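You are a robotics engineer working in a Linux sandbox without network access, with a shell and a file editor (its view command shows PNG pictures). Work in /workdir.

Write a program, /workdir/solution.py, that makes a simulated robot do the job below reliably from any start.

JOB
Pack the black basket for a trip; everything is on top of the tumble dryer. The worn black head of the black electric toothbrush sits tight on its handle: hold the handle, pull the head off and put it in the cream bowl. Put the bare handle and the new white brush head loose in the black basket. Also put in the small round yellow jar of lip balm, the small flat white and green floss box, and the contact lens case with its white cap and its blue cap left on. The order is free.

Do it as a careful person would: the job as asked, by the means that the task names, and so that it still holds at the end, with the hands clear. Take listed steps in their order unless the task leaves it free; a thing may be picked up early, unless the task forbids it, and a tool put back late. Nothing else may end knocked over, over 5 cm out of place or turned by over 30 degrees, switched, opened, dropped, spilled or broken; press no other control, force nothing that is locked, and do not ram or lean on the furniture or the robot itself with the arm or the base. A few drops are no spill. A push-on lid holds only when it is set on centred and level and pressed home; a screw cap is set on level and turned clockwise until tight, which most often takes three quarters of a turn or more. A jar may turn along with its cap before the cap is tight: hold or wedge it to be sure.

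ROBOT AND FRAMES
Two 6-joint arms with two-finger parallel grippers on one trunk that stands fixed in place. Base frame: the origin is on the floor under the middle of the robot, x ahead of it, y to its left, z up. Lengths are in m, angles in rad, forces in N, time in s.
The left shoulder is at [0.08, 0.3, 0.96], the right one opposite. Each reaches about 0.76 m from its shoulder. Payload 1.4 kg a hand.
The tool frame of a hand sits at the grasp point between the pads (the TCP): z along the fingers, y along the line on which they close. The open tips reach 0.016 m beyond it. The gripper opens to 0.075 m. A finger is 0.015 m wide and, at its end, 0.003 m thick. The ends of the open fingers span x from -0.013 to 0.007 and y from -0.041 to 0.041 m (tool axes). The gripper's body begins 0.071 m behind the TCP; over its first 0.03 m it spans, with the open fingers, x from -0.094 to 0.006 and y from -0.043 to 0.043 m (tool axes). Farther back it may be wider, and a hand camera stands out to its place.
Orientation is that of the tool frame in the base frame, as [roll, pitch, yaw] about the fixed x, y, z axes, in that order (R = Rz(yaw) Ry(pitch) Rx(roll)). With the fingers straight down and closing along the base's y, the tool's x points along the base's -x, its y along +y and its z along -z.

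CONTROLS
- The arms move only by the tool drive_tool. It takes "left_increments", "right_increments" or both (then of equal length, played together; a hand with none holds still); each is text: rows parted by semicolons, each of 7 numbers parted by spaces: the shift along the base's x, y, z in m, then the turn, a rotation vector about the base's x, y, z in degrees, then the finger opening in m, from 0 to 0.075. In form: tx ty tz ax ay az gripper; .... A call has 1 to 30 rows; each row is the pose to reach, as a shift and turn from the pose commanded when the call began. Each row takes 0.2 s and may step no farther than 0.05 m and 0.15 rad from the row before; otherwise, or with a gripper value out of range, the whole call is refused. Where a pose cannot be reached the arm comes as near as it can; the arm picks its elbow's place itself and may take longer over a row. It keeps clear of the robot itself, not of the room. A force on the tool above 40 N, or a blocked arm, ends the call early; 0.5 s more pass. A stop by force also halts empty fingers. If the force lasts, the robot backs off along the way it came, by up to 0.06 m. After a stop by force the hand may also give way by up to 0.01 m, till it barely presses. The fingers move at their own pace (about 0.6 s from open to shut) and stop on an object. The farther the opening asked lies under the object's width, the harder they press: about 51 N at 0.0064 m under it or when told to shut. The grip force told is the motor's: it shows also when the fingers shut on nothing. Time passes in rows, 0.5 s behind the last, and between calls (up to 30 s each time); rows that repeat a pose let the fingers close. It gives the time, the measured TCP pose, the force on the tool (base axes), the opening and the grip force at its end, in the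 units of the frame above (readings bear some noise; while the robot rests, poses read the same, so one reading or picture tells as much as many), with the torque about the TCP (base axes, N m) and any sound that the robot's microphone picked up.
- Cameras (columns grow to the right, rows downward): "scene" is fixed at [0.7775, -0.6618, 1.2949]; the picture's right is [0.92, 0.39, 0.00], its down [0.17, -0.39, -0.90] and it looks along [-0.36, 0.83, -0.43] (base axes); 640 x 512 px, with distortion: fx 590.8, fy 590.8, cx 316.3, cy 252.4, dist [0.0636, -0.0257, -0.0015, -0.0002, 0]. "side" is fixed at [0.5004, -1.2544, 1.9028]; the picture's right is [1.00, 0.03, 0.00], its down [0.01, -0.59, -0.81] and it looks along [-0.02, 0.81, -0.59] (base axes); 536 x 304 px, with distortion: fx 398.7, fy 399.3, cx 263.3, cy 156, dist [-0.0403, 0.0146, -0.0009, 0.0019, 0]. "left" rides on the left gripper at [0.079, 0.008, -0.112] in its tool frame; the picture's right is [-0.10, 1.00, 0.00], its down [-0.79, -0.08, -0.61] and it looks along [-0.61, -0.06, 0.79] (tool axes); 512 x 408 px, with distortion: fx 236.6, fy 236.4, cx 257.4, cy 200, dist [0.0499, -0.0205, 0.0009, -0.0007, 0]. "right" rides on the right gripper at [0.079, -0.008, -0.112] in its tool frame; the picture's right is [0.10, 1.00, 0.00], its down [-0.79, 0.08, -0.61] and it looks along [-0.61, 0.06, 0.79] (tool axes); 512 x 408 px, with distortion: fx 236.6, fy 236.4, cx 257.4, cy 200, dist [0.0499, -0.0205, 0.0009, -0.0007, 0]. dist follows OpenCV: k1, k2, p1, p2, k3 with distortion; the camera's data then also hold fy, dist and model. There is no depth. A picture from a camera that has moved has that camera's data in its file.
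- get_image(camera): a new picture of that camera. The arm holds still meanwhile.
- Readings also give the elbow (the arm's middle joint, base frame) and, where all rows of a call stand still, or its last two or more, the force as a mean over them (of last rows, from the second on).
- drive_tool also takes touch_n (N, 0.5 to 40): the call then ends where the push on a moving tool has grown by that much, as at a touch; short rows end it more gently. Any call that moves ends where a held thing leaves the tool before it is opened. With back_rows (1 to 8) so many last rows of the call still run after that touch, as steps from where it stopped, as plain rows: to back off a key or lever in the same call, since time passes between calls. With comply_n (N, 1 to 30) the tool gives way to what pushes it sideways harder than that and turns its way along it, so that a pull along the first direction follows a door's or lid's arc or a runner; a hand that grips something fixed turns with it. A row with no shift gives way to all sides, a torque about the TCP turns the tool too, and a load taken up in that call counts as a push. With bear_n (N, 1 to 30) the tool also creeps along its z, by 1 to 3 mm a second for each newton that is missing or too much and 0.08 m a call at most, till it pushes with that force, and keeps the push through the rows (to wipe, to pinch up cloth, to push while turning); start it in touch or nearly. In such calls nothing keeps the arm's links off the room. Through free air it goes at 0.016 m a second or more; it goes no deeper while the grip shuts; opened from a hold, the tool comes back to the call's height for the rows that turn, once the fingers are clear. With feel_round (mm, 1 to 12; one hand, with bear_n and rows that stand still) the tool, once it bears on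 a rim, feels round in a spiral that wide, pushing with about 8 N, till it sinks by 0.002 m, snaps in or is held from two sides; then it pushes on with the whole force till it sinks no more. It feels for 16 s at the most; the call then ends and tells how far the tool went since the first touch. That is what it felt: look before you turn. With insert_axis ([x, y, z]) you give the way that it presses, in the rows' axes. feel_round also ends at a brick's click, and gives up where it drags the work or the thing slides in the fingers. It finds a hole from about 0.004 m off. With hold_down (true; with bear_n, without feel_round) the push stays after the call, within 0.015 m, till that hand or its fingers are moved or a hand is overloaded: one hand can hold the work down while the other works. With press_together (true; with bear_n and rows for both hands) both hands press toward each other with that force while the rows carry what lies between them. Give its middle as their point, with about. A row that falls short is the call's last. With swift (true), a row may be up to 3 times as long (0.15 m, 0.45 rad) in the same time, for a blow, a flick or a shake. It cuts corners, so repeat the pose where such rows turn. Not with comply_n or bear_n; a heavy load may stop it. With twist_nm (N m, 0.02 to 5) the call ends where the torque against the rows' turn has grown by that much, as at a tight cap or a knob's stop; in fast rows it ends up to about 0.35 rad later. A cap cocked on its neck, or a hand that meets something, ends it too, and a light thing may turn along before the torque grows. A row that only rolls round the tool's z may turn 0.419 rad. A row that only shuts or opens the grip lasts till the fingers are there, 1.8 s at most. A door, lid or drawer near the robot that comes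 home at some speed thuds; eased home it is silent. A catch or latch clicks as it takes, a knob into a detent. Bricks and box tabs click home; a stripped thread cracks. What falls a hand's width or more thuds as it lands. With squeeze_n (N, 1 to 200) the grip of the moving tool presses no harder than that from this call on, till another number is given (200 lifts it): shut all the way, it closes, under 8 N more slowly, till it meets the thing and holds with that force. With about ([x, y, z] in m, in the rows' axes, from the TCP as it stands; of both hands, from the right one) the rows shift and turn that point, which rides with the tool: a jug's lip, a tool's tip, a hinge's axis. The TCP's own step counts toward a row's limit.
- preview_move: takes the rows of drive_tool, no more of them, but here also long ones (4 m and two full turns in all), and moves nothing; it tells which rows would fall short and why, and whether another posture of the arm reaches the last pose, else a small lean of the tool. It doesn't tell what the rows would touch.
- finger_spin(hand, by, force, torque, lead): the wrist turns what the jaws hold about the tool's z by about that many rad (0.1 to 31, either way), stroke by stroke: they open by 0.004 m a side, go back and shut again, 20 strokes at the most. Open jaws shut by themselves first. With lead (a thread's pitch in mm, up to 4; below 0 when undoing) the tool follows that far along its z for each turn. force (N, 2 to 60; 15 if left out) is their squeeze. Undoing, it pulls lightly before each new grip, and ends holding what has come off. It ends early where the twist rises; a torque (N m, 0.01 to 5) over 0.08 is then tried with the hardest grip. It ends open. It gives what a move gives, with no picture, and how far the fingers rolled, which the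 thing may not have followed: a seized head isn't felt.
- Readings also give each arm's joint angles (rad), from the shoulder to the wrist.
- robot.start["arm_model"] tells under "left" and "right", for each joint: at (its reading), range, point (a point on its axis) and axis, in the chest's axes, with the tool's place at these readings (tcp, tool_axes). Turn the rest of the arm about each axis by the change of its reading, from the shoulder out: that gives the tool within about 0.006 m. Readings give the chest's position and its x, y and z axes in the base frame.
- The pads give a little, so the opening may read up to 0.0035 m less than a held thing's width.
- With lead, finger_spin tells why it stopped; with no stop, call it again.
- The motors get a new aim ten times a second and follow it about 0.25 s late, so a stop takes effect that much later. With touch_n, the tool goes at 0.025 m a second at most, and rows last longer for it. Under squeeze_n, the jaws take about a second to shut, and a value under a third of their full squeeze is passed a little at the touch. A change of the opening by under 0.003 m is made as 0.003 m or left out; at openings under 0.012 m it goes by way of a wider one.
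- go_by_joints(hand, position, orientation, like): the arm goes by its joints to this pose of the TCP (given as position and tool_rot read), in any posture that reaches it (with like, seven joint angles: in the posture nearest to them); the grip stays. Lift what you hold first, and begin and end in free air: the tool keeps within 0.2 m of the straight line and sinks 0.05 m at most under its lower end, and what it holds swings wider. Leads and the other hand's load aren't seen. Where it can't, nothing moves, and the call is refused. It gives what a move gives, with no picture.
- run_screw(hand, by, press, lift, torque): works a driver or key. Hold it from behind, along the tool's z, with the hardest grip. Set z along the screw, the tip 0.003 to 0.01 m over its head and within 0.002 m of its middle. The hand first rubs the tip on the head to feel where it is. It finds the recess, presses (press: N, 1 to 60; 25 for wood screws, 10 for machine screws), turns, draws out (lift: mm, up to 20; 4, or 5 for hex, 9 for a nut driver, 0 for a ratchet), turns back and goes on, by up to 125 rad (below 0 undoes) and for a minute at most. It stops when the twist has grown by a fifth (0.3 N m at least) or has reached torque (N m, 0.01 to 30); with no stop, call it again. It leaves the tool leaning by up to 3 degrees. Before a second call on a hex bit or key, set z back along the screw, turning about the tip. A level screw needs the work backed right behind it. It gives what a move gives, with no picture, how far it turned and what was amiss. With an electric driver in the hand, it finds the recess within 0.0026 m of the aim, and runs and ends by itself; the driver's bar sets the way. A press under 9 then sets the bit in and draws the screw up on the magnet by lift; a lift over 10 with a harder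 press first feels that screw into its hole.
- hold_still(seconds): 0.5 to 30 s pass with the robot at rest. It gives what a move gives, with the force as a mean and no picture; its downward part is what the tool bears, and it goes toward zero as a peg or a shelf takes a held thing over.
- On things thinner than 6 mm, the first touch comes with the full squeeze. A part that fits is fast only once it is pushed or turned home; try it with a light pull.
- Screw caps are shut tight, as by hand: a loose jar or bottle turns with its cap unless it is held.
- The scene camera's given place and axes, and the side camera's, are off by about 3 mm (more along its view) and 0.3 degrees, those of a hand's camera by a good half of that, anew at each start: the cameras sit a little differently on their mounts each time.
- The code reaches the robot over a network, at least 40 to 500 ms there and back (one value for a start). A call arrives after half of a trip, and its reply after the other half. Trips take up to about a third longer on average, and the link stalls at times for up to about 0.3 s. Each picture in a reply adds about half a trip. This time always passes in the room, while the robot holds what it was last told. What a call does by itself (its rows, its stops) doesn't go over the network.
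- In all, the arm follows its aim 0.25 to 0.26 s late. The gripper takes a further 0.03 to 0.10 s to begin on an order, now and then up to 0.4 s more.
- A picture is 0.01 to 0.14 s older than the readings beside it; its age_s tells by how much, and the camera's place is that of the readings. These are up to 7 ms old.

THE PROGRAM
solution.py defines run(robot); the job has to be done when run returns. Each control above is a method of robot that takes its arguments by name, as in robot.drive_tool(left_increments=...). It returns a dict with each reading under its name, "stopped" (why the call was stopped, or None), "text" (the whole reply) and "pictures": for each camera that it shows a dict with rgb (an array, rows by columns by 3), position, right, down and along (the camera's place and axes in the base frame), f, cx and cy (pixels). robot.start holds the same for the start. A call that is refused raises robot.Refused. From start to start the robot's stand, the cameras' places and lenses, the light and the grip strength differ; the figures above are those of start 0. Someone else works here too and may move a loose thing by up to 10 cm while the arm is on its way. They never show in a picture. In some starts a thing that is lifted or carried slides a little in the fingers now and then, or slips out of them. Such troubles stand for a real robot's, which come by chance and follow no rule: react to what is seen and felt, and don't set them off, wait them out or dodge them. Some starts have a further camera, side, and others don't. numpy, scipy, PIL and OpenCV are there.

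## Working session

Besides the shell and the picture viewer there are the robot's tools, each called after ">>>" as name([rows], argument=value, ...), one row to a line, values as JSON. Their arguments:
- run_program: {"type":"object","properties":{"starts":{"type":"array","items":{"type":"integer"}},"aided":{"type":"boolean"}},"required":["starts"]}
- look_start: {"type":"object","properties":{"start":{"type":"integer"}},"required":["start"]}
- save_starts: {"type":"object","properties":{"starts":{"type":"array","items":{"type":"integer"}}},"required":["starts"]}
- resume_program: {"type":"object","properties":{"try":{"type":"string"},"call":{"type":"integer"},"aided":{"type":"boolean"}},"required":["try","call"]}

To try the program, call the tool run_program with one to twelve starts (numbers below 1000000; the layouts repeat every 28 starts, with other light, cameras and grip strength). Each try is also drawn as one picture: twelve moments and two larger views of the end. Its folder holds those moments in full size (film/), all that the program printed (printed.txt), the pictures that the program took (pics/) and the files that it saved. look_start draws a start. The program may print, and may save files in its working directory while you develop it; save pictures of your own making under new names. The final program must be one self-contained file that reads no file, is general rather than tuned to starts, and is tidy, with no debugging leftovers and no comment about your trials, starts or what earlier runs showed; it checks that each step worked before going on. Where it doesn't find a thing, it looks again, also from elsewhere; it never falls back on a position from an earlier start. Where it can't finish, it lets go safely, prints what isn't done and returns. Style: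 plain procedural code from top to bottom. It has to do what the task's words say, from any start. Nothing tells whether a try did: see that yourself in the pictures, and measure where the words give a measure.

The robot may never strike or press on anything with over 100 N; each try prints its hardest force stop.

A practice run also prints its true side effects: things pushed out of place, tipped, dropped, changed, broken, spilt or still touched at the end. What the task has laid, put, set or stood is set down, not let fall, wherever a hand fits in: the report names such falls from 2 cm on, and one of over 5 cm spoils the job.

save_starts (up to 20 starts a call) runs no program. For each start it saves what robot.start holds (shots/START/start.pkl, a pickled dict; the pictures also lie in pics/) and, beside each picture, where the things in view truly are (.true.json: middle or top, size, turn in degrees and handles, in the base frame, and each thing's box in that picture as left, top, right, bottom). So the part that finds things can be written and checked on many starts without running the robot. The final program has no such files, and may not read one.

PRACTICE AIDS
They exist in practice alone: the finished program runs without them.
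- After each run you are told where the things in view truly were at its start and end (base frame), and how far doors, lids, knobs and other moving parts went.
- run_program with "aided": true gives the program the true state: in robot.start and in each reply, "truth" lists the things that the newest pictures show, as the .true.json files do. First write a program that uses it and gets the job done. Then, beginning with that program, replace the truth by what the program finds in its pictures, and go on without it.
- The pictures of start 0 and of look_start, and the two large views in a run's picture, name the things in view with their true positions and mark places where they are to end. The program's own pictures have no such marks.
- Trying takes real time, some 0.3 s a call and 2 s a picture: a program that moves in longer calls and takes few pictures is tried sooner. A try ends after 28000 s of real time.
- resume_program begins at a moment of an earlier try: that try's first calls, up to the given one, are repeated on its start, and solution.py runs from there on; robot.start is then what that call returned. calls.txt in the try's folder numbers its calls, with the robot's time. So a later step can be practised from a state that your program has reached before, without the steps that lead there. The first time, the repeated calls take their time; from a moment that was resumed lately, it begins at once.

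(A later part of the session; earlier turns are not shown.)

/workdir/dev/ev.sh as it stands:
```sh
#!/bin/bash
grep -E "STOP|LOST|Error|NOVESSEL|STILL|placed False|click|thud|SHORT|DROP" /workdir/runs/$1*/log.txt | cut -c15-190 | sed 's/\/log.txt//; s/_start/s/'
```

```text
truly, at the start (base frame, m): electric toothbrush middle [0.556, 0.12, 0.866], turned -90.0 degrees; black brush basket top [0.53, -0.02, 0.853], turned 0.0 degrees; lip balm jar middle [0.59, -0.13, 0.863], turned -90.0 degrees; sealed floss box middle [0.52, 0.22, 0.858], turned -90.0 degrees; contact lens case middle [0.5, -0.14, 0.856], turned 0.0 degrees; new brush head middle [0.569, -0.231, 0.856], turned 0.0 degrees; tumble dryer start button middle [0.354, -0.235, 0.76], slid to -0.0 (shut 0.0, open 0.002); tumble dryer water tank middle [0.428, 0.208, 0.768], slid to 0.0 (shut 0.0, open 0.2); washing machine start button middle [0.374, 0.395, 0.76], slid to -0.0 (shut 0.0, open 0.002); white lens case cap middle [0.484, -0.14, 0.86], turned 0.0 degrees; worn brush head middle [0.439, 0.12, 0.865], turned -90.0 degrees; blue lens case cap middle [0.516, -0.14, 0.86], turned 0.0 degrees; tumble dryer power button middle [0.354, -0.13, 0.76], slid to -0.0 (shut 0.0, open 0.002); washing machine power button middle [0.374, 0.5, 0.76], slid to -0.0 (shut 0.0, open 0.002); lather bowl middle [0.65, 0.22, 0.873], turned -90.0 degrees; tumble dryer program dial middle [0.346, 0.025, 0.776], turned to 0.0 degrees (shut 0.0, open 315.0)
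truly, at the end (base frame, m): electric toothbrush middle [0.529, -0.035, 0.883], turned 64.0 degrees; black brush basket top [0.529, -0.02, 0.853], turned 0.0 degrees; lip balm jar middle [0.571, -0.002, 0.867], turned -69.0 degrees; sealed floss box middle [0.502, -0.026, 0.862], turned -176.0 degrees; new brush head middle [0.502, -0.016, 0.873], turned 104.0 degrees; tumble dryer start button middle [0.354, -0.235, 0.76], slid to -0.0 (shut 0.0, open 0.002); tumble dryer water tank middle [0.428, 0.208, 0.768], slid to 0.0 (shut 0.0, open 0.2); tumble dryer power button middle [0.354, -0.13, 0.76], slid to -0.0 (shut 0.0, open 0.002); blue hand towel middle [0.631, 0.485, 0.858], its own corners [[0.478, 0.384, 0.855], [0.778, 0.384, 0.854], [0.779, 0.392, 0.863], [0.481, 0.393, 0.864]], 58% lying open; lather bowl middle [0.65, 0.22, 0.873], turned -90.0 degrees; worn brush head middle [0.661, 0.217, 0.881], turned 176.0 degrees; tumble dryer program dial middle [0.346, 0.025, 0.776], turned to 0.0 degrees (shut 0.0, open 315.0); black brush basket middle [0.529, -0.02, 0.895], turned 0.0 degrees
truly, parts that move: tumble dryer start button slides from 0 (shut) to 2 (open) mm: -0 at the start, -0 to -0 on the way, -0 at the end; tumble dryer water tank slides from 0 (shut) to 200 (open) mm: 0 at the start, 0 to 0 on the way, 0 at the end; washing machine start button slides from 0 (shut) to 2 (open) mm: -0 at the start, -0 to -0 on the way, -0 at the end; tumble dryer power button slides from 0 (shut) to 2 (open) mm: -0 at the start, -0 to -0 on the way, -0 at the end; washing machine power button slides from 0 (shut) to 2 (open) mm: -0 at the start, -0 to -0 on the way, -0 at the end; tumble dryer program dial turns from 0 (shut) to 315 (open) degrees: 0 at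 the start, 0 to 0 on the way, 0 at the end; washing machine program dial turns from 0 (shut) to 315 (open) degrees: 0 at the start, 0 to 0 on the way, 0 at the end; toothbrush power button slides from 0 (shut) to 3 (open) mm: -0 at the start, -0 to -0 on the way, -0 at the end
Not done: the lens case is not known to be in the basket.

start 129: the program ran to its end; ended at 331 s after 221 calls; force stops 0; side effects: none; picture: runs/058_start129/film.png
truly, at the start (base frame, m): electric toothbrush middle [0.506, 0.17, 0.866], turned -90.0 degrees; black brush basket top [0.48, 0.03, 0.853], turned 0.0 degrees; lip balm jar middle [0.54, -0.08, 0.863], turned -90.0 degrees; sealed floss box middle [0.47, 0.27, 0.858], turned -90.0 degrees; contact lens case middle [0.45, -0.09, 0.856], turned 0.0 degrees; new brush head middle [0.519, -0.181, 0.856], turned 0.0 degrees; tumble dryer water tank middle [0.378, 0.258, 0.768], slid to 0.0 (shut 0.0, open 0.2); worn brush head middle [0.389, 0.17, 0.865], turned -90.0 degrees; lather bowl middle [0.6, 0.27, 0.873], turned -90.0 degrees; washing machine start button middle [0.324, 0.445, 0.76], slid to -0.0 (shut 0.0, open 0.002); white lens case cap middle [0.434, -0.09, 0.86], turned 0.0 degrees; blue lens case cap middle [0.466, -0.09, 0.86], turned 0.0 degrees; tumble dryer program dial middle [0.296, 0.075, 0.776], turned to 0.0 degrees (shut 0.0, open 315.0); black brush basket middle [0.48, 0.03, 0.895], turned 0.0 degrees; blue hand towel middle [0.581, 0.535, 0.858], its own corners [[0.428, 0.434, 0.855], [0.728, 0.434, 0.854], [0.729, 0.442, 0.863], [0.431, 0.443, 0.864]], 58% lying open; tooth mug middle [0.7, -0.15, 0.898], turned -90.0 degrees
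truly, at the end (base frame, m): electric toothbrush middle [0.49, 0.031, 0.884], turned -109.0 degrees; black brush basket top [0.479, 0.03, 0.853], turned 0.0 degrees; lip balm jar middle [0.521, 0.051, 0.867], turned -74.0 degrees; sealed floss box middle [0.445, 0.023, 0.862], turned -178.0 degrees; new brush head middle [0.462, 0.063, 0.869], turned 75.0 degrees; tumble dryer water tank middle [0.378, 0.258, 0.768], slid to 0.0 (shut 0.0, open 0.2); worn brush head middle [0.592, 0.288, 0.882], turned -90.0 degrees; tumble dryer start button middle [0.304, -0.185, 0.76], slid to -0.0 (shut 0.0, open 0.002); lather bowl middle [0.604, 0.27, 0.873], turned -87.0 degrees; blue hand towel middle [0.581, 0.535, 0.858], its own corners [[0.428, 0.434, 0.855], [0.728, 0.434, 0.854], [0.729, 0.442, 0.863], [0.431, 0.443, 0.864]], 58% lying open; tumble dryer program dial middle [0.296, 0.075, 0.776], turned to 0.0 degrees (shut 0.0, open 315.0); blue lens case cap middle [0.481, 0.049, 0.864], turned 91.0 degrees; black brush basket middle [0.479, 0.03, 0.895], turned 0.0 degrees; tumble dryer power button middle [0.304, -0.08, 0.76], slid to -0.0 (shut 0.0, open 0.002); white lens case cap middle [0.481, 0.017, 0.864], turned 91.0 degrees; washing machine program dial middle [0.316, 0.705, 0.776], turned to 0.0 degrees (shut 0.0, open 315.0)
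truly, parts that move: tumble dryer water tank slides from 0 (shut) to 200 (open) mm: 0 at the start, 0 to 0 on the way, 0 at the end; washing machine start button slides from 0 (shut) to 2 (open) mm: -0 at the start, -0 to -0 on the way, -0 at the end; tumble dryer program dial turns from 0 (shut) to 315 (open) degrees: 0 at the start, 0 to 0 on the way, 0 at the end; tumble dryer power button slides from 0 (shut) to 2 (open) mm: -0 at the start, -0 to -0 on the way, -0 at the end; washing machine program dial turns from 0 (shut) to 315 (open) degrees: 0 at the start, 0 to 0 on the way, 0 at the end; toothbrush power button slides from 0 (shut) to 3 (open) mm: -0 at the start, -0 to -0 on the way, -0 at the end; tumble dryer door turns from 0 (shut) to 130 (open) degrees: 0 at the start, 0 to 0 on the way, 0 at the end; tumble dryer start button slides from 0 (shut) to 2 (open) mm: -0 at the start, -0 to -0 on the way, -0 at the end

start 134: the program ran to its end; ended at 352 s after 251 calls; force stops 0; side effects: none; picture: runs/058_start134/film.png
truly, at the start (base frame, m): electric toothbrush middle [0.506, 0.22, 0.866], turned -90.0 degrees; black brush basket top [0.48, 0.08, 0.853], turned 0.0 degrees; lip balm jar middle [0.54, -0.03, 0.863], turned -90.0 degrees; sealed floss box middle [0.47, 0.32, 0.858], turned -90.0 degrees; contact lens case middle [0.45, -0.04, 0.856], turned 0.0 degrees; new brush head middle [0.519, -0.131, 0.856], turned 0.0 degrees; worn brush head middle [0.389, 0.22, 0.865], turned -90.0 degrees; tumble dryer water tank middle [0.378, 0.308, 0.768], slid to 0.0 (shut 0.0, open 0.2); lather bowl middle [0.6, 0.32, 0.873], turned -90.0 degrees; tumble dryer start button middle [0.304, -0.135, 0.76], slid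 to -0.0 (shut 0.0, open 0.002); tumble dryer program dial middle [0.296, 0.125, 0.776], turned to 0.0 degrees (shut 0.0, open 315.0); black brush basket middle [0.48, 0.08, 0.895], turned 0.0 degrees; washing machine start button middle [0.324, 0.495, 0.76], slid to -0.0 (shut 0.0, open 0.002); white lens case cap middle [0.434, -0.04, 0.86], turned 0.0 degrees; blue lens case cap middle [0.466, -0.04, 0.86], turned 0.0 degrees; blue hand towel middle [0.581, 0.585, 0.858], its own corners [[0.428, 0.484, 0.855], [0.728, 0.484, 0.854], [0.729, 0.492, 0.863], [0.431, 0.493, 0.864]], 58% lying open
truly, at the end (base frame, m): electric toothbrush middle [0.472, 0.098, 0.889], turned -104.0 degrees; lip balm jar middle [0.528, 0.096, 0.867], turned -71.0 degrees; sealed floss box middle [0.45, 0.074, 0.862], turned -174.0 degrees; new brush head middle [0.451, 0.109, 0.869], turned -98.0 degrees; tumble dryer water tank middle [0.378, 0.308, 0.768], slid to 0.0 (shut 0.0, open 0.2); worn brush head middle [0.593, 0.322, 0.882], turned 66.0 degrees; lather bowl middle [0.6, 0.32, 0.873], turned -90.0 degrees; black brush basket middle [0.48, 0.08, 0.895], turned 0.0 degrees; white lens case cap middle [0.49, 0.094, 0.864], turned -88.0 degrees; tumble dryer program dial middle [0.296, 0.125, 0.776], turned to 0.0 degrees (shut 0.0, open 315.0); tumble dryer start button middle [0.304, -0.135, 0.76], slid to -0.0 (shut 0.0, open 0.002); blue lens case cap middle [0.491, 0.062, 0.864], turned -88.0 degrees; blue hand towel middle [0.581, 0.585, 0.858], its own corners [[0.428, 0.484, 0.855], [0.728, 0.484, 0.854], [0.729, 0.492, 0.863], [0.431, 0.493, 0.864]], 58% lying open
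truly, parts that move: tumble dryer water tank slides from 0 (shut) to 200 (open) mm: 0 at the start, 0 to 0 on the way, 0 at the end; tumble dryer start button slides from 0 (shut) to 2 (open) mm: -0 at the start, -0 to -0 on the way, -0 at the end; tumble dryer program dial turns from 0 (shut) to 315 (open) degrees: 0 at the start, 0 to 0 on the way, 0 at the end; washing machine start button slides from 0 (shut) to 2 (open) mm: -0 at the start, -0 to -0 on the way, -0 at the end; tumble dryer power button slides from 0 (shut) to 2 (open) mm: -0 at the start, -0 to -0 on the way, -0 at the end; tumble dryer door turns from 0 (shut) to 130 (open) degrees: 0 at the start, 0 to 0 on the way, 0 at the end; toothbrush power button slides from 0 (shut) to 3 (open) mm: -0 at the start, -0 to -0 on the way, -0 at the end

start 135: the program ran to its end; ended at 354 s after 234 calls; force stops 0; side effects: none; picture: runs/058_start135/film.png
truly, at the start (base frame, m): electric toothbrush middle [0.506, 0.17, 0.866], turned -90.0 degrees; black brush basket top [0.48, 0.03, 0.853], turned 0.0 degrees; lip balm jar middle [0.54, -0.08, 0.863], turned -90.0 degrees; sealed floss box middle [0.47, 0.27, 0.858], turned -90.0 degrees; contact lens case middle [0.45, -0.09, 0.856], turned 0.0 degrees; new brush head middle [0.519, -0.181, 0.856], turned 0.0 degrees; tumble dryer water tank middle [0.378, 0.258, 0.768], slid to 0.0 (shut 0.0, open 0.2); worn brush head middle [0.389, 0.17, 0.865], turned -90.0 degrees; lather bowl middle [0.6, 0.27, 0.873], turned -90.0 degrees; white lens case cap middle [0.434, -0.09, 0.86], turned 0.0 degrees; blue lens case cap middle [0.466, -0.09, 0.86], turned 0.0 degrees; tumble dryer program dial middle [0.296,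 0.075, 0.776], turned to 0.0 degrees (shut 0.0, open 315.0); black brush basket middle [0.48, 0.03, 0.895], turned 0.0 degrees; blue hand towel middle [0.581, 0.535, 0.858], its own corners [[0.428, 0.434, 0.855], [0.728, 0.434, 0.854], [0.729, 0.442, 0.863], [0.431, 0.443, 0.864]], 58% lying open; tooth mug middle [0.7, -0.15, 0.898], turned -90.0 degrees; washing machine program dial middle [0.316, 0.705, 0.776], turned to 0.0 degrees (shut 0.0, open 315.0)
truly, at the end (base frame, m): electric toothbrush middle [0.49, 0.025, 0.896], turned 77.0 degrees; black brush basket top [0.479, 0.027, 0.853], turned 1.0 degrees; lip balm jar middle [0.519, 0.038, 0.867], turned -76.0 degrees; sealed floss box middle [0.446, 0.015, 0.862], turned -179.0 degrees; new brush head middle [0.45, 0.028, 0.876], turned 82.0 degrees; tumble dryer water tank middle [0.378, 0.258, 0.768], slid to 0.0 (shut 0.0, open 0.2); tumble dryer start button middle [0.304, -0.185, 0.76], slid to -0.0 (shut 0.0, open 0.002); lather bowl middle [0.6, 0.27, 0.873], turned -90.0 degrees; worn brush head middle [0.605, 0.26, 0.882], turned 57.0 degrees; blue hand towel middle [0.581, 0.535, 0.858], its own corners [[0.428, 0.434, 0.855], [0.728, 0.434, 0.854], [0.729, 0.442, 0.863], [0.431, 0.443, 0.864]], 58% lying open; tumble dryer power button middle [0.304, -0.08, 0.76], slid to -0.0 (shut 0.0, open 0.002); tumble dryer program dial middle [0.296, 0.075, 0.776], turned to 0.0 degrees (shut 0.0, open 315.0); blue lens case cap middle [0.483, 0.044, 0.864], turned 101.0 degrees; black brush basket middle [0.479, 0.027, 0.895], turned 1.0 degrees; washing machine program dial middle [0.316, 0.705, 0.776], turned to 0.0 degrees (shut 0.0, open 315.0); white lens case cap middle [0.489, 0.012, 0.864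], turned 101.0 degrees
truly, parts that move: tumble dryer water tank slides from 0 (shut) to 200 (open) mm: 0 at the start, 0 to 0 on the way, 0 at the end; tumble dryer program dial turns from 0 (shut) to 315 (open) degrees: 0 at the start, 0 to 0 on the way, 0 at the end; washing machine program dial turns from 0 (shut) to 315 (open) degrees: 0 at the start, 0 to 0 on the way, 0 at the end; tumble dryer power button slides from 0 (shut) to 2 (open) mm: -0 at the start, -0 to -0 on the way, -0 at the end; toothbrush power button slides from 0 (shut) to 3 (open) mm: 0.7 at the start, -0 to 0.7 on the way, -0 at the end; tumble dryer door turns from 0 (shut) to 130 (open) degrees: 0 at the start, 0 to 0 on the way, 0 at the end; tumble dryer start button slides from 0 (shut) to 2 (open) mm: -0 at the start, -0 to -0 on the way, -0 at the end

start 139: the program ran to its end; ended at 440 s after 238 calls; force stops 0; side effects: none; picture: runs/058_start139/film.png
truly, at the start (base frame, m): electric toothbrush middle [0.506, 0.22, 0.866], turned -90.0 degrees; black brush basket top [0.48, 0.08, 0.853], turned 0.0 degrees; lip balm jar middle [0.54, -0.03, 0.863], turned -90.0 degrees; sealed floss box middle [0.47, 0.32, 0.858], turned -90.0 degrees; contact lens case middle [0.45, -0.04, 0.856], turned 0.0 degrees; new brush head middle [0.519, -0.131, 0.856], turned 0.0 degrees; worn brush head middle [0.389, 0.22, 0.865], turned -90.0 degrees; tumble dryer water tank middle [0.378, 0.308, 0.768], slid to 0.0 (shut 0.0, open 0.2); lather bowl middle [0.6, 0.32, 0.873], turned -90.0 degrees; tumble dryer start button middle [0.304, -0.135, 0.76], slid to -0.0 (shut 0.0, open 0.002); tumble dryer program dial middle [0.296, 0.125, 0.776], turned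 to 0.0 degrees (shut 0.0, open 315.0); black brush basket middle [0.48, 0.08, 0.895], turned 0.0 degrees; white lens case cap middle [0.434, -0.04, 0.86], turned 0.0 degrees; blue lens case cap middle [0.466, -0.04, 0.86], turned 0.0 degrees; blue hand towel middle [0.581, 0.585, 0.858], its own corners [[0.428, 0.484, 0.855], [0.728, 0.484, 0.854], [0.729, 0.492, 0.863], [0.431, 0.493, 0.864]], 58% lying open; tooth mug middle [0.7, -0.1, 0.898], turned -90.0 degrees
truly, at the end (base frame, m): electric toothbrush middle [0.482, 0.053, 0.883], turned -89.0 degrees; black brush basket top [0.478, 0.08, 0.853], turned 0.0 degrees; lip balm jar middle [0.524, 0.096, 0.867], turned -80.0 degrees; sealed floss box middle [0.439, 0.068, 0.862], turned -176.0 degrees; new brush head middle [0.449, 0.098, 0.87], turned -51.0 degrees; tumble dryer water tank middle [0.378, 0.308, 0.768], slid to 0.0 (shut 0.0, open 0.2); worn brush head middle [0.595, 0.327, 0.882], turned 36.0 degrees; lather bowl middle [0.599, 0.32, 0.873], turned -90.0 degrees; tumble dryer program dial middle [0.296, 0.125, 0.776], turned to 0.0 degrees (shut 0.0, open 315.0); blue lens case cap middle [0.49, 0.104, 0.865], turned 86.0 degrees; black brush basket middle [0.478, 0.08, 0.895], turned 0.0 degrees; tumble dryer start button middle [0.304, -0.135, 0.76], slid to -0.0 (shut 0.0, open 0.002); white lens case cap middle [0.488, 0.072, 0.864], turned 86.0 degrees; toothbrush power button middle [0.512, 0.058, 0.896], slid to -0.0 (shut 0.0, open 0.003); blue hand towel middle [0.581, 0.585, 0.858], its own corners [[0.428, 0.484, 0.855], [0.728, 0.484, 0.854], [0.729, 0.492, 0.863], [0.431, 0.493, 0.864]], 58% lying open
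truly, parts that move: tumble dryer water tank slides from 0 (shut) to 200 (open) mm: 0 at the start, 0 to 0 on the way, 0 at the end; tumble dryer start button slides from 0 (shut) to 2 (open) mm: -0 at the start, -0 to -0 on the way, -0 at the end; tumble dryer program dial turns from 0 (shut) to 315 (open) degrees: 0 at the start, 0 to 0 on the way, 0 at the end; tumble dryer power button slides from 0 (shut) to 2 (open) mm: -0 at the start, -0 to -0 on the way, -0 at the end; toothbrush power button slides from 0 (shut) to 3 (open) mm: -0 at the start, -0 to -0 on the way, -0 at the end; tumble dryer door turns from 0 (shut) to 130 (open) degrees: 0 at the start, 0 to 0 on the way, 0 at the end; washing machine program dial turns from 0 (shut) to 315 (open) degrees: 0 at the start, 0 to 0 on the way, 0 at the end

start 137: the program ran to its end; ended at 359 s after 225 calls; force stops 0; side effects: none; picture: runs/058_start137/film.png
truly, at the start (base frame, m): electric toothbrush middle [0.506, 0.22, 0.866], turned -90.0 degrees; black brush basket top [0.48, 0.08, 0.853], turned 0.0 degrees; lip balm jar middle [0.54, -0.03, 0.863], turned -90.0 degrees; sealed floss box middle [0.47, 0.32, 0.858], turned -90.0 degrees; contact lens case middle [0.45, -0.04, 0.856], turned 0.0 degrees; new brush head middle [0.519, -0.131, 0.856], turned 0.0 degrees; worn brush head middle [0.389, 0.22, 0.865], turned -90.0 degrees; tumble dryer water tank middle [0.378, 0.308, 0.768], slid to 0.0 (shut 0.0, open 0.2); lather bowl middle [0.6, 0.32, 0.873], turned -90.0 degrees; tumble dryer start button middle [0.304, -0.135, 0.76], slid to -0.0 (shut 0.0, open 0.002); tumble dryer program dial middle [0.296, 0.125, 0.776], turned to 0.0 degrees (shut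 0.0, open 315.0); black brush basket middle [0.48, 0.08, 0.895], turned 0.0 degrees; washing machine start button middle [0.324, 0.495, 0.76], slid to -0.0 (shut 0.0, open 0.002); white lens case cap middle [0.434, -0.04, 0.86], turned 0.0 degrees; blue lens case cap middle [0.466, -0.04, 0.86], turned 0.0 degrees; tumble dryer power button middle [0.304, -0.03, 0.76], slid to -0.0 (shut 0.0, open 0.002)
truly, at the end (base frame, m): electric toothbrush middle [0.475, 0.052, 0.884], turned -90.0 degrees; black brush basket top [0.48, 0.08, 0.853], turned 0.0 degrees; lip balm jar middle [0.519, 0.095, 0.867], turned -79.0 degrees; sealed floss box middle [0.445, 0.077, 0.862], turned 179.0 degrees; new brush head middle [0.462, 0.1, 0.874], turned 63.0 degrees; tumble dryer water tank middle [0.378, 0.308, 0.768], slid to 0.0 (shut 0.0, open 0.2); washing machine start button middle [0.324, 0.495, 0.76], slid to -0.0 (shut 0.0, open 0.002); worn brush head middle [0.6, 0.316, 0.883], turned 5.0 degrees; lather bowl middle [0.603, 0.32, 0.873], turned -90.0 degrees; tumble dryer start button middle [0.304, -0.135, 0.76], slid to -0.0 (shut 0.0, open 0.002); tumble dryer program dial middle [0.296, 0.125, 0.776], turned to 0.0 degrees (shut 0.0, open 315.0); blue lens case cap middle [0.486, 0.102, 0.864], turned 92.0 degrees; black brush basket middle [0.48, 0.08, 0.895], turned 0.0 degrees; white lens case cap middle [0.487, 0.07, 0.864], turned 92.0 degrees; blue hand towel middle [0.581, 0.585, 0.858], its own corners [[0.428, 0.484, 0.855], [0.728, 0.484, 0.854], [0.729, 0.492, 0.863], [0.431, 0.493, 0.864]], 58% lying open; toothbrush power button middle [0.505, 0.047, 0.897], slid to -0.0 (shut 0.0, open 0.003)
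truly, parts that move: tumble dryer water tank slides from 0 (shut) to 200 (open) mm: 0 at the start, 0 to 0 on the way, 0 at the end; tumble dryer start button slides from 0 (shut) to 2 (open) mm: -0 at the start, -0 to -0 on the way, -0 at the end; tumble dryer program dial turns from 0 (shut) to 315 (open) degrees: 0 at the start, 0 to 0 on the way, 0 at the end; washing machine start button slides from 0 (shut) to 2 (open) mm: -0 at the start, -0 to -0 on the way, -0 at the end; tumble dryer power button slides from 0 (shut) to 2 (open) mm: -0 at the start, -0 to -0 on the way, -0 at the end; toothbrush power button slides from 0 (shut) to 3 (open) mm: -0 at the start, -0 to -0 on the way, -0 at the end
```

```bash
cd /workdir; bash dev/ev.sh 058 | cut -c1-130
```

```text
058s106:[190 t276] SHORT right hand out of reach, approached as far as the arm can: row 2 (row 2: the arm is stretched; short by 0
058s106:[191 t277] SHORT right hand out of reach, approached as far as the arm can: row 2 (row 2: the arm is stretched; short by 0
058s108:[74 t117] STOP row 8 (right hand): the held thing left the tool; the commanded 
058s108:[75 t123] LOST lens case <0.505,-0.141,0.996|1,16,9>
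058s123:[202 t381] HEARD heard: click
058s127:[32 t59] placed False <-0.023,0.004,0.034|-90,24,8> miss [-0.0005,0.0004,-0.0078] [0.9, -0.8, 5.9] 0.0217
058s127:[75 t123] STOP row 10 (right hand): the held thing left the tool; the commanded
058s127:[75 t123] HEARD heard: thud, thud, thud
058s127:[76 t130] LOST lens case <0.506,-0.136,0.992|8,19,-0>
058s134:[123 t174] STOP row 5 (left hand): the held thing left the tool; the commanded p
058s134:[123 t174] HEARD heard: click
058s134:[124 t178] LOST toothbrush <0.459,0.228,0.955|1,34,0>
058s135:[73 t111] STOP row 5 (right hand): the held thing left the tool; the commanded 
058s135:[74 t116] LOST lens case <0.447,-0.098,0.947|0,19,0>
058s137:[30 t54] placed False <-0.032,0.008,0.038|-90,21,0> miss [0.0004,-0.0004,-0.0151] [-5.6, 3.6, 5.0] 0.0217
058s137:[161 t267] NOVESSEL
058s139:[106 t199] placed False <-0.035,0.022,0.037|3,24,13> miss [-0.003,-0.0052,-0.007] [2.4, 2.7, 4.3] 0.0220
058s139:[161 t305] STOP row 1 (right hand): the held thing left the tool; the commanded 
```

```bash
cd /workdir && ls runs | tail -15 && ls runs/058_start127 && tail -60 runs/058_start127/log.txt | cut -c1-220
```

```text
056_start134
056_start137
057_start126
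058_start105
058_start106
058_start108
058_start123
058_start126
058_start127
058_start129
058_start134
058_start135
058_start137
058_start139
058_start73
calls.txt
film
film.png
log.pkl
log.txt
pics
printed.txt
solution.py
[169 t296] peek right  |baske 16,-4,0 |bowl 21,5
[170 t298] gap 0.0272 51.9
[170 t298] grasp toothbrush left <0.441,0.248,0.866|-104,21,0>
[170 t298] travel left 19 margin 0.0018 top 1.019
[172 t302] look left  |baske 15,-5,0 |tooth 10,5,1
[175 t307] down True -0.0021 miss [-0.0013,-0.0006,0.0021] [4.9, 1.9, 5.0] press 0.0065
[177 t308] peek left  |baske 15,-5,0 |bowl 21,5
[178 t310] gap 0.0096 51.8
[180 t312] pull [0.006,-0.003,0.001,-0.009,-0.025,-0.004] [0.01,-0.002,0.001,0.005,0.012,-0.005] 0.0096 0.0272 False
[181 t314] pull [0.013,-0.004,0.003,-0.016,-0.063,-0.005] [0.018,-0.005,0.004,0.01,0.039,0.003] 0.0096 0.0272 False
[182 t316] pull [0.021,-0.004,0.005,-0.014,-0.101,-0.008] [0.028,-0.004,0.008,0.015,0.064,0.007] 0.0099 0.0272 False
[183 t317] pull [0.029,-0.004,0.009,-0.013,-0.147,-0.008] [0.037,-0.004,0.012,0.031,0.091,0.016] 0.0096 0.0272 False
[184 t319] pull [0.036,-0.004,0.012,-0.011,-0.187,-0.01] [0.046,-0.003,0.017,0.037,0.119,0.023] 0.0096 0.0272 False
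[185 t319] HEARD heard: pop
[185 t320] pull [-0.016,-0.005,0.006,-0.008,-0.008,0.011] [0.095,-0.002,0.005,0.008,0.012,0.005] 0.0096 0.0272 True
[185 t320] plan worn head left [0.001,0.0011,0.026] [17.,45.,-15.,8.] 0.0111
[185 t320] travel left 24 margin 0.0013 top 0.9526
[188 t330] tuft [[221.2667,147.2111]] 5.853 0.0000
[188 t330] look left  |bowl 14,6 ||held worn  9,11,-3 y113 t28/113 foot0.924 ||held handl 16,1,3 y53 t7/99 foot0.848
[194 t337] placed True <0.008,0.002,0.050|10,45,-15> miss [-0.0003,0.001,-0.0013] [-7.1, 1.5, 0.3] 0.0048
[195 t337] peek left  |baske 15,-5,0 |bowl 14,6 ||held worn  9,8,-2 y113 t20/105 foot0.88 ||held handl 17,0,3 y53 t7/99 foot0.848
[202 t344] peek left  |baske 15,-5,0 |bowl 14,6 ||held handl 17,1,3 y53 t7/99 foot0.848
[202 t344] travel left 18 margin 0.0020 top 1.02
[203 t348] travel right 17 margin 0.0006 top 0.9312
[207 t357] set down handle (-0.046,0.142,0.000|180,t0) [-0.0066,-0.0046,-0.0077] 0.0213
[209 t358] peek right  |baske 15,-5,0 |bowl 14,6 ||held handl 17,-3,7 y3 t3/90 foot0.848
[213 t363] down True 0.0061 miss [-0.0008,-0.0007,-0.0055] [8.2, 9.5, 3.6] press 0.0035
[215 t364] peek right  |baske 15,-5,0 |bowl 14,6
[216 t366] gap 0.0269 52.4
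[217 t366] look right  |baske 16,-5,0 |bowl 20,-3 ||held handl 16,-4,4 y-0 t0/90 foot0.844
[217 t366] slide -0.0300 -0.0049 0.6111 0.7129
[217 t366] slide -0.0200 -0.0049 0.6250 0.7129
[217 t366] slide -0.0100 -0.0049 0.6111 0.7129
[217 t366] slide 0.0000 0.0029 0.8621 0.7500
[217 t366] slide 0.0100 0.0029 0.8621 0.7500
[217 t366] slide 0.0200 -0.0049 0.6250 0.7129
[217 t366] slide 0.0300 0.0225 0.2519 0.7198
[218 t366] peek right  |baske 16,-5,0 |bowl 20,-3 ||held handl 13,-4,4 y-0 t0/90 foot0.844
[218 t366] plan handle right [-0.003,-0.0112,0.0142] [-35.,32.,-8.,7.] 0.0098
[218 t366] travel right 17 margin 0.0020 top 1.011
[220 t372] look right  |baske 16,-5,0 |mug 16,-8 |bowl 23,-3 ||held handl 13,-5,2 y3 t13/93 foot0.958
[226 t380] placed True <-0.009,-0.009,0.048|-6,32,-8> miss [-0.0004,-0.0005,0.0016] [-12.4, -8.6, -4.4] -0.0026
[227 t380] peek right  |baske 16,-5,0 |bowl 23,-3 ||held handl 12,-3,1 y7 t19/98 foot0.859
[234 t388] peek right  |baske 16,-5,0 |bowl 23,-3
[234 t388] travel left 7 margin 0.0020 top 1.04
[236 t391] look left  |baske 16,-5,0 |bowl 16,-2
[236 t391] travel left 8 margin 0.0020 top 1.04
[238 t394] look left  |baske 16,-6,0 |bowl 14,1
[238 t394] travel left 10 margin 0.0020 top 1.01
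[240 t398] look left  |baske 17,-6,0 |bowl 15,1
[240 t398] travel left 10 margin 0.0020 top 1.02
[241 t401] travel right 16 margin 0.0020 top 1.04
[243 t405] look right  |baske 18,-5,0
[243 t405] travel right 8 margin 0.0020 top 1.042
[245 t409] look right  |baske 18,-4,0 |mug 23,-1
[245 t409] travel right 10 margin 0.0020 top 1.01
[247 t412] look right  |baske 18,-3,0 |mug 26,-5
[247 t412] travel right 10 margin 0.0020 top 1.02
[248 t416] packed ['floss', 'lip balm', 'new head', 'worn head', 'handle']
cpu 32
```

```bash
cd /workdir && wc -l src/*.py && cat src/5_task.py
```

```text
  344 src/1_geometry.py
  411 src/2_vision.py
  299 src/3_motion.py
  244 src/4_plans.py
  466 src/5_task.py
 1764 total
# ---------------------------------------------------------------- looking about

# x, y, z, yaw and pitch of the left hand; the right hand takes their mirror images.
VIEWPOINTS = [(0.33, 0.27, 1.04, -15, 33), (0.42, 0.22, 1.01, -45, 28), (0.44, 0.24, 1.0, 0, 35),
              (0.35, 0.12, 1.04, -10, 18), (0.36, 0.30, 1.0, 5, 10), (0.5, 0.16, 1.0, -20, 38),
              (0.3, 0.1, 1.02, -30, 5), (0.33, 0.22, 1.02, -80, 10)]
PARKING = (0.33, 0.36, 1.02, 0, 15)


def mirrored(hand, x, y, z, yaw, pitch):
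    side = 1 if hand == "left" else -1
    return shift(x, side * y, z) @ pointing(side * yaw * DEG, pitch * DEG)


def view_onto(hand, pose):
    """A pose from which the hand's camera looks steeply at this place."""
    way = bearing(hand, pose)
    return shift(*pose[:2, 3], top() + 0.145) @ turn("z", way) @ shift(-0.085) @ pointing(0.0, 12 * DEG)


def park(hand):
    """Takes an empty hand out of the other one's way."""
    goal = mirrored(hand, *PARKING)
    if not holds(hand) and np.linalg.norm(difference(tool_pose(hand), goal)[:3]) > 0.04:
        travel(hand, goal)


def empty_hands():
    return [hand for hand in HANDS if not holds(hand)]


def holder_of(name):
    return next((hand for hand in HANDS if holds(hand) and state["held"][hand][0] == name), None)


def look(hand, sought=()):
    """Takes a picture and brings the places of the things in it up to date."""
    view = make_view(hand, state["robot"].get_image(camera=hand)["pictures"][hand])
    if sight_basket(view):
        view["seen"].append("basket")
    if holder_of("worn head") == hand:
        sight_head(view)
    for name in state["resting"]:
        known = state["places"].get(name)
        share = 0 if known is None else in_sight(view, name, known)
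        pose = spot(view, name, known) if share > 0.3 else None
        missing = set(state["resting"]) - set(state["places"]) - set(state["packed"])
        due = (known is None or share > 0.9) and missing.isdisjoint(THINGS[name].get("lookalikes", ()))
        if pose is None and (due or name in sought):
            pose = spot(view, name)
        if pose is not None:
            state["places"][name] = pose
            view["seen"].append(name)
    log("look", hand, errors(view))  #D
    return view


def search(name, hands, viewpoints=VIEWPOINTS):
    """Looks for a thing, first where it was last; tells whether it showed on the top."""
    last = state["places"].get(name, state["lost"].get(name))
    hands = sorted(hands, key=lambda hand: 0 if last is None else np.abs(bearing(hand, last)))
    tour = [(hand, mirrored(hand, *viewpoint)) for hand in hands for viewpoint in viewpoints]
    if last is not None:
        tour.insert(0, (hands[0], view_onto(hands[0], last)))
    for hand, viewpoint in tour:
        park(other_hand(hand))
        if not holds(hand):
            state["gaps"][hand] = FULL_OPEN
        travel(hand, viewpoint)
        view = look(hand, [name])
        if name in view["seen"]:
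            return True
        if name in state["lost"] and shows_inside(view, name):
            state["resting"].remove(name)
            state["packed"][name] = shift(*GOALS[name][1:], FLOOR)
            return False
    return False


def find(name):
    return name in state["places"] or search(name, empty_hands())


def look_round():
    for hand in HANDS:
        for viewpoint in VIEWPOINTS[:3]:
            travel(hand, mirrored(hand, *viewpoint))
            look(hand)
        park(hand)


def survey():
    """Finds the things on the top, and with the basket the errors of both arms; tells whether the basket showed."""
    play({hand: between(state["commanded"][hand], shift(0, 0, 0.1) @ state["commanded"][hand], ROW_STEP)
          for hand in HANDS})
    look_round()
    if not find("basket"):
        return False
    for name in state["resting"]:
        if name != "mug":
            find(name)
    points = np.concatenate([moved(pose, thing_points(name))[:, :2] for name, pose in state["places"].items()])
    state["known top"] = points.min(0), points.max(0)
    return True


def has_moved(name, earlier):
    """Whether a thing's place is now clearly another one; a round thing keeps its earlier heading."""
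    if not THINGS[name]["period"]:
        state["places"][name] = on_top(*state["places"][name][:2, 3], heading(earlier))
    return np.abs(difference(earlier, state["places"][name]) / np.repeat([0.013, 0.17], 3)).max() > 1


# ---------------------------------------------------------------- taking and setting down

def grip(hand, name, path, width):
    """Brings the open fingers along a path, down to the top, and shuts them; tells whether they have the thing."""
    clear = approach(hand, path[:-1])
    slack = max(pressing(hand), 0) if clear else 0
    if clear:
        approach(hand, [shift(0, 0, -0.004) @ path[-1]])
    height = lowest(tool_pose(hand), finger_tips(finger_gap(hand)))
    log("down", clear, height, "miss", difference(tool_pose(hand), path[-1])[:3], state["reading"][hand + "_contact_force"], "press", pressing(hand))  #D
    nudge(hand, np.r_[0, 0, max(pressing(hand) - slack, 0) + 0.001, 0, 0, 0])
    if height < 0.55 * THINGS[name]["size"][3]:
        peek(hand)  #D
        set_gap(hand, 0, squeeze_n=200 if name in ("toothbrush", "handle") else 20)
        state["widths"][hand] = finger_gap(hand)
        log("gap", finger_gap(hand), state["reading"][hand + "_finger_force"])  #D
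        if THINGS[name].get("narrowest", width) - 0.007 < finger_gap(hand) < width + 0.007:
            return True
    back_off(hand, open_for(width))
    return False


def back_off(hand, gap):
    """Opens the fingers and draws them back; empty ones stay shut, as they would sweep aside what lies by them."""
    if finger_gap(hand) > 0.003:
        set_gap(hand, gap)
    nudge(hand, np.r_[-0.05 * tool_pose(hand)[:3, 2] + [0, 0, 0.01], 0, 0, 0], 0.012)


def close_on(hand, name, grasp, width, confirmed):
    """Goes over a resting thing, looks at it again and grips it; tells whether the fingers have it.

    Unless its place is confirmed in another way, a thing that does not show is left to be searched for.
    """
    place = state["places"][name]
    log("grasp", name, hand, place @ grasp)  #D
    state["gaps"][hand] = open_for(width)
    if not travel(hand, hover_over(place @ grasp)):
        return False
    if name not in look(hand, [name])["seen"] and not confirmed:
        state["lost"][name] = state["places"].pop(name)
        return False
    if has_moved(name, place):
        return False
    return grip(hand, name, [state["places"][name] @ grasp @ shift(0, 0, back) for back in (-0.03, -0.012, 0)], width)


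def in_hand(hand, name, place):
    """The pose, in the tool's frame, of a thing that lay at this place when the fingers shut on it."""
    tool = shift(0, 0, -lowest(tool_pose(hand), finger_tips(finger_gap(hand)))) @ tool_pose(hand)
    pose = inv(tool) @ place
    along = inv(pose)[0, 3] if THINGS[name]["size"][0] > 0.03 else 0
    pose[1, 3] -= moved(pose, np.array([[along, 0, middle_of(name)[2]]]))[0, 1]
    return pose


def note_load(hand, name):
    state["resting"].remove(name)
    state["held"][hand] = (name, in_hand(hand, name, state["places"].pop(name)))


def draw_clear(hand, name):
    """Slides a gripped thing sideways to where it has more room, and lets go of it."""
    place = state["places"][name]
    asides = span(-0.07, 0.07, 0.01)
    options = place @ shift(0, asides)
    merits = room_to_roll(name, options, obstacles(name)) - 0.05 * np.abs(asides)
    state["places"][name] = options[merits.argmax()]
    start, change = tool_pose(hand), state["places"][name][:3, 3] - place[:3, 3]
    approach(hand, [shift(*step) @ start for step in (0.3 * change + [0, 0, 0.004], change + [0, 0, 0.004], change)])
    back_off(hand, finger_gap(hand) + 0.026)


def pick(name):
    """Takes a thing from the top with the hand that suits it best; gives that hand, or None.

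    A long thing that has rolled against something is first drawn clear by one end.
    """
    missed_at = None
    for _ in range(6):
        if not find(name):
            break
        confirmed = missed_at is not None and not has_moved(name, missed_at)
        plan = best_grasp(name, [(hand, option) for hand in empty_hands() for option in grips_for(hand, name)])
        ends = THINGS[name].get("ends", []) if plan[0] < CRAMPED else []
        by_end = best_grasp(name, [(hand, option) for hand in empty_hands() for option in ends])
        cramped = by_end[0] > plan[0] + 0.03
        merit, grasp, width, hand = by_end if cramped else plan
        log("pick", name, plan[0], by_end[0])  #D
        if merit < HOPELESS:
            break
        park(other_hand(hand))
        gripped = close_on(hand, name, grasp, width, confirmed)
        missed_at = None if name in state["places"] else state["lost"][name]
        if gripped and cramped:
            draw_clear(hand, name)
        elif gripped:
            note_load(hand, name)
            return hand
    return None


def set_down(hand, place):
    """Lays the hand's load on the top at this place, still between the fingers; tells whether it got there."""
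    name, pose = state["held"][hand]
    goal = place @ inv(pose)
    if not travel(hand, shift(0, 0, 0.025) @ goal):
        return False
    approach(hand, [shift(0, 0, 0.01) @ goal, goal, shift(0, 0, -0.003) @ goal])
    log("set down", name, inv(state["places"]["basket"]) @ place, difference(tool_pose(hand), goal)[:3], pressing(hand))  #D
    if not holds(hand):
        back_off(hand, 0)
        return False
    nudge(hand, difference(state["commanded"][hand], read_pose(hand)))
    peek(hand)  #D
    place = tool_pose(hand) @ state["held"].pop(hand)[1]
    state["places"][name] = on_top(*place[:2, 3], heading(place))
    state["resting"].append(name)
    return True


def shift_grip(hand, name, grasp, width):
    """Takes a new grip on a thing just set down; the fingers stay at its sides, so that it cannot roll away."""
    set_gap(hand, finger_gap(hand) + 0.016)
    start, goal = tool_pose(hand), state["places"][name] @ grasp
    path = [shift(0, 0, 0.005) @ displaced(start, share * difference(start, goal)) for share in (0.3, 1)]
    return grip(hand, name, path + [goal], width)


def put_away(hand):
    """Sets the hand's load down in its vessel, once two looks agree on where both are."""
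    if not holds(hand):
        return
    name = state["held"][hand][0]
    vessel = GOALS[name][0]
    confirmed = False
    park(other_hand(hand))
    for _ in range(7):
        if not holds(hand):
            return
        way = plan_placing(hand, vessel)
        place, load = state["places"][vessel], load_points(hand)
        if not travel(hand, place @ way[0]):
            continue
        if vessel not in look(hand, [vessel])["seen"] and not confirmed:
            log("NOVESSEL")  #D
            confirmed = search(vessel, [hand]) and not has_moved(vessel, place)
            continue
        if not holds(hand) or has_moved(vessel, place) or np.abs(load_points(hand) - load).max() > 0.006:
            continue
        path = state["places"][vessel] @ way
        approach(hand, [*path, path[-1]])
        log("placed", pressing(hand) < BLOCKED, inv(state["places"][vessel]) @ tool_pose(hand), "miss", difference(tool_pose(hand), path[-1])[:3], state["reading"][hand + "_contact_force"], pressing(hand))  #D
        peek(hand)  #D
        if holds(hand) and lowest(tool_pose(hand), load_points(hand)) < 0.046:
            nudge(hand, np.r_[0, 0, max(pressing(hand) - 0.004, 0), 0, 0, 0])
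            pose = inv(state["places"][vessel]) @ tool_pose(hand) @ state["held"].pop(hand)[1]
            set_gap(hand, release_gap(hand))
            state["packed"][name] = settled(name, pose)
        approach(hand, [pose for pose in path[::-1] if pose[2, 3] > tool_pose(hand)[2, 3] + 0.005])
        peek(hand)  #D


def let_go(hand):
    """Lays a load that cannot be put away on a free part of the top, and draws the hand away."""
    if not holds(hand):
        return
    if not set_down(hand, plan_rest(hand)) and holds(hand):
        height = lowest(tool_pose(hand), load_points(hand))
        approach(hand, between(tool_pose(hand), shift(0, 0, -height) @ tool_pose(hand), 0.015))
        note_loss(hand)
    back_off(hand, FULL_OPEN)


def pack(name):
    """Brings a thing into its vessel, also after it has slipped or been moved."""
    for _ in range(5):
        hand = None if name in state["packed"] else holder_of(name) or pick(name)
        if hand is None:
            return
        put_away(hand)
        let_go(hand)


# ---------------------------------------------------------------- the toothbrush

def between_fingers(pose):
    """The toothbrush's pose in the tool's frame, once the fingers have centred it and lined it up."""
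    middle = middle_of("toothbrush")
    x, _, z = moved(pose, middle[None])[0]
    lean = np.arctan2(-pose[2, 0], pose[0, 0])
    return shift(x, 0, z) @ turn("y", lean) @ turn("x", np.pi * (pose[0, 0] > 0)) @ shift(*-middle)


def hand_over(giver):
    """Passes the toothbrush to the other hand, so that it is never laid on the power button on its underside."""
    taker, pose = other_hand(giver), state["held"][giver][1]
    place, grasp = plan_handover(giver)
    state["gaps"][taker] = 0.06
    if not travel(giver, place @ inv(pose)) or not travel(taker, hover_over(tool_pose(giver) @ pose @ grasp)):
        return
    approach(taker, [tool_pose(giver) @ pose @ grasp @ shift(0, 0, back) for back in (-0.025, -0.008, 0)])
    peek(taker)  #D
    set_gap(taker, 0, squeeze_n=200)
    state["widths"][taker] = finger_gap(taker)
    log("handover gap", finger_gap(taker))  #D
    empty = taker
    if holds(giver) and abs(finger_gap(taker) - state["widths"][giver]) < 0.005:
        state["held"] = {taker: ("toothbrush", between_fingers(inv(tool_pose(taker)) @ tool_pose(giver) @ pose))}
        empty = giver
    back_off(empty, 0.055)
    park(empty)


def parted(earlier, axis):
    """How far the hands have moved apart along an axis since they stood at these poses."""
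    left, right = (difference(earlier[hand], tool_pose(hand))[:3] @ axis for hand in HANDS)
    return right - left


def pull(shares):
    """Draws the two hands apart along the toothbrush that both grip; tells whether its head came off.

    It is off when it pops, or when the hands have parted by more than their fingers could slide.
    """
    place = state["places"]["toothbrush"]
    parts = {"left": ("worn head", place @ shift(HEAD_ON_HANDLE, 0, HANDLE_AXIS - HEAD_AXIS)),
             "right": ("handle", place)}
    poses = {hand: in_hand(hand, *parts[hand]) for hand in HANDS}
    before, at_rest = dict(state["commanded"]), {hand: tool_pose(hand) for hand in HANDS}
    play({hand: between(before[hand], shift(0, 0, 0.015) @ before[hand], 0.008) for hand in HANDS})
    start = strained = {hand: tool_pose(hand) for hand in HANDS}
    off = False
    for _ in range(14):
        if not off:
            strained = {hand: tool_pose(hand) for hand in HANDS}
        play({hand: between(pose, shift(*0.02 * shares[hand] * place[:3, 0]) @ pose, 0.005)
              for hand, pose in state["commanded"].items()})
        both = all(map(gripping, HANDS))
        off = off or "pop" in state["reading"]["text"] or (both and parted(start, place[:3, 0]) > 0.13)
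        log("pull", *[(inv(place)[:3, :3] @ difference(start[hand], tool_pose(hand)).reshape(2, 3).T).T.ravel().round(3) for hand in HANDS], *[finger_gap(hand) for hand in HANDS], "pop" in state["reading"]["text"])  #D
        if not both or (off and parted(strained, place[:3, 0]) > 0.04):
            break
    for hand in HANDS:
        if not gripping(hand):
            back_off(hand, 0)
    if not off:
        play({hand: between(pose, before[hand] if gripping(hand) else pose, 0.01)
              for hand, pose in state["commanded"].items()})
        for hand in filter(gripping, HANDS):
            state["places"]["toothbrush"] = shift(*difference(at_rest[hand], tool_pose(hand))[:2]) @ place
        return False
    del state["places"]["toothbrush"]
    state["resting"].remove("toothbrush")
    for hand in HANDS:
        give = difference(start[hand], strained[hand])[3:] @ start[hand][:3, 1]
        state["held"][hand] = (parts[hand][0], turn("y", -give) @ poses[hand])
    return True


def join_and_pull(grasps, shares):
    """One hand has the resting toothbrush; the other joins it for the pull, anew if one of them slips off."""
    for _ in range(6):
        free = [hand for hand in HANDS if not gripping(hand)]
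        if len(free) == 2:
            break
        if all(close_on(hand, "toothbrush", grasps[hand], PULL_GRIPS[hand][3], True) for hand in free) and pull(shares):
            return True
    for hand in filter(gripping, HANDS):
        back_off(hand, open_for(PULL_GRIPS[hand][3]))
    return False


def take_apart():
    """Holds the toothbrush's handle and pulls its head off; tells whether the head came off."""
    turned = False
    for _ in range(4):
        giver = pick("toothbrush")
        if giver is None:
            return False
        for _ in range(2):
            if not turned and holds(giver):
                hand_over(giver)
                turned = holds(other_hand(giver))
        carrier = holder_of("toothbrush")
        if carrier is None:
            continue
        place, grasps, shares = plan_pull(carrier)
        if not set_down(carrier, place):
            let_go(carrier)
            continue
        if shift_grip(carrier, "toothbrush", grasps[carrier], PULL_GRIPS[carrier][3]) and join_and_pull(grasps, shares):
            return True
    return False


def level_handle():
    """The pull turns and shifts the handle in the fingers; a new grip on the top levels it, a look tells the rest."""
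    if holds("right") and set_down("right", plan_rest("right")):
        option = THINGS["handle"]["grips"][0]
        if shift_grip("right", "handle", plan_grasp("right", "handle", option)[1], option[3]):
            note_load("right", "handle")
            sight_handle(look("right"))
            peek("right")  #D


# ---------------------------------------------------------------- the job

def check_packed():
    """Looks over the top again and packs what still shows there, also from close by."""
    names = [name for name in GOALS if name in state["packed"] or name in state["resting"]]
    state["resting"] += [name for name in names if name not in state["resting"]]
    look_round()
    state["resting"] = [name for name in state["resting"] if name in state["places"]]
    for name in names:
        if name in state["places"] and search(name, empty_hands(), []):
            log("STILL OUT", name, state["places"][name])  #D
            state["packed"].pop(name, None)
            pack(name)


def do_job():
    if not survey():
        return
    for name in ("floss", "lip balm", "lens case", "new head"):
        pack(name)
    if find("bowl") and take_apart():
        put_away("left")
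        let_go("left")
        park("left")
        level_handle()
        pack("handle")
        pack("worn head")
    check_packed()


def clear_hands():
    for hand in HANDS:
        let_go(hand)
        park(hand)


def run(robot):
    begin(robot)
    for stage in (do_job, clear_hands):
        try:
            stage()
        except robot.Refused as refusal:
            print("A call was refused:", refusal)
    for name, (vessel, _, _) in GOALS.items():
        if name not in state["packed"]:
            print(f"Not done: the {name} is not known to be in the {vessel}.")
    log("packed", list(state["packed"]))  #D
```

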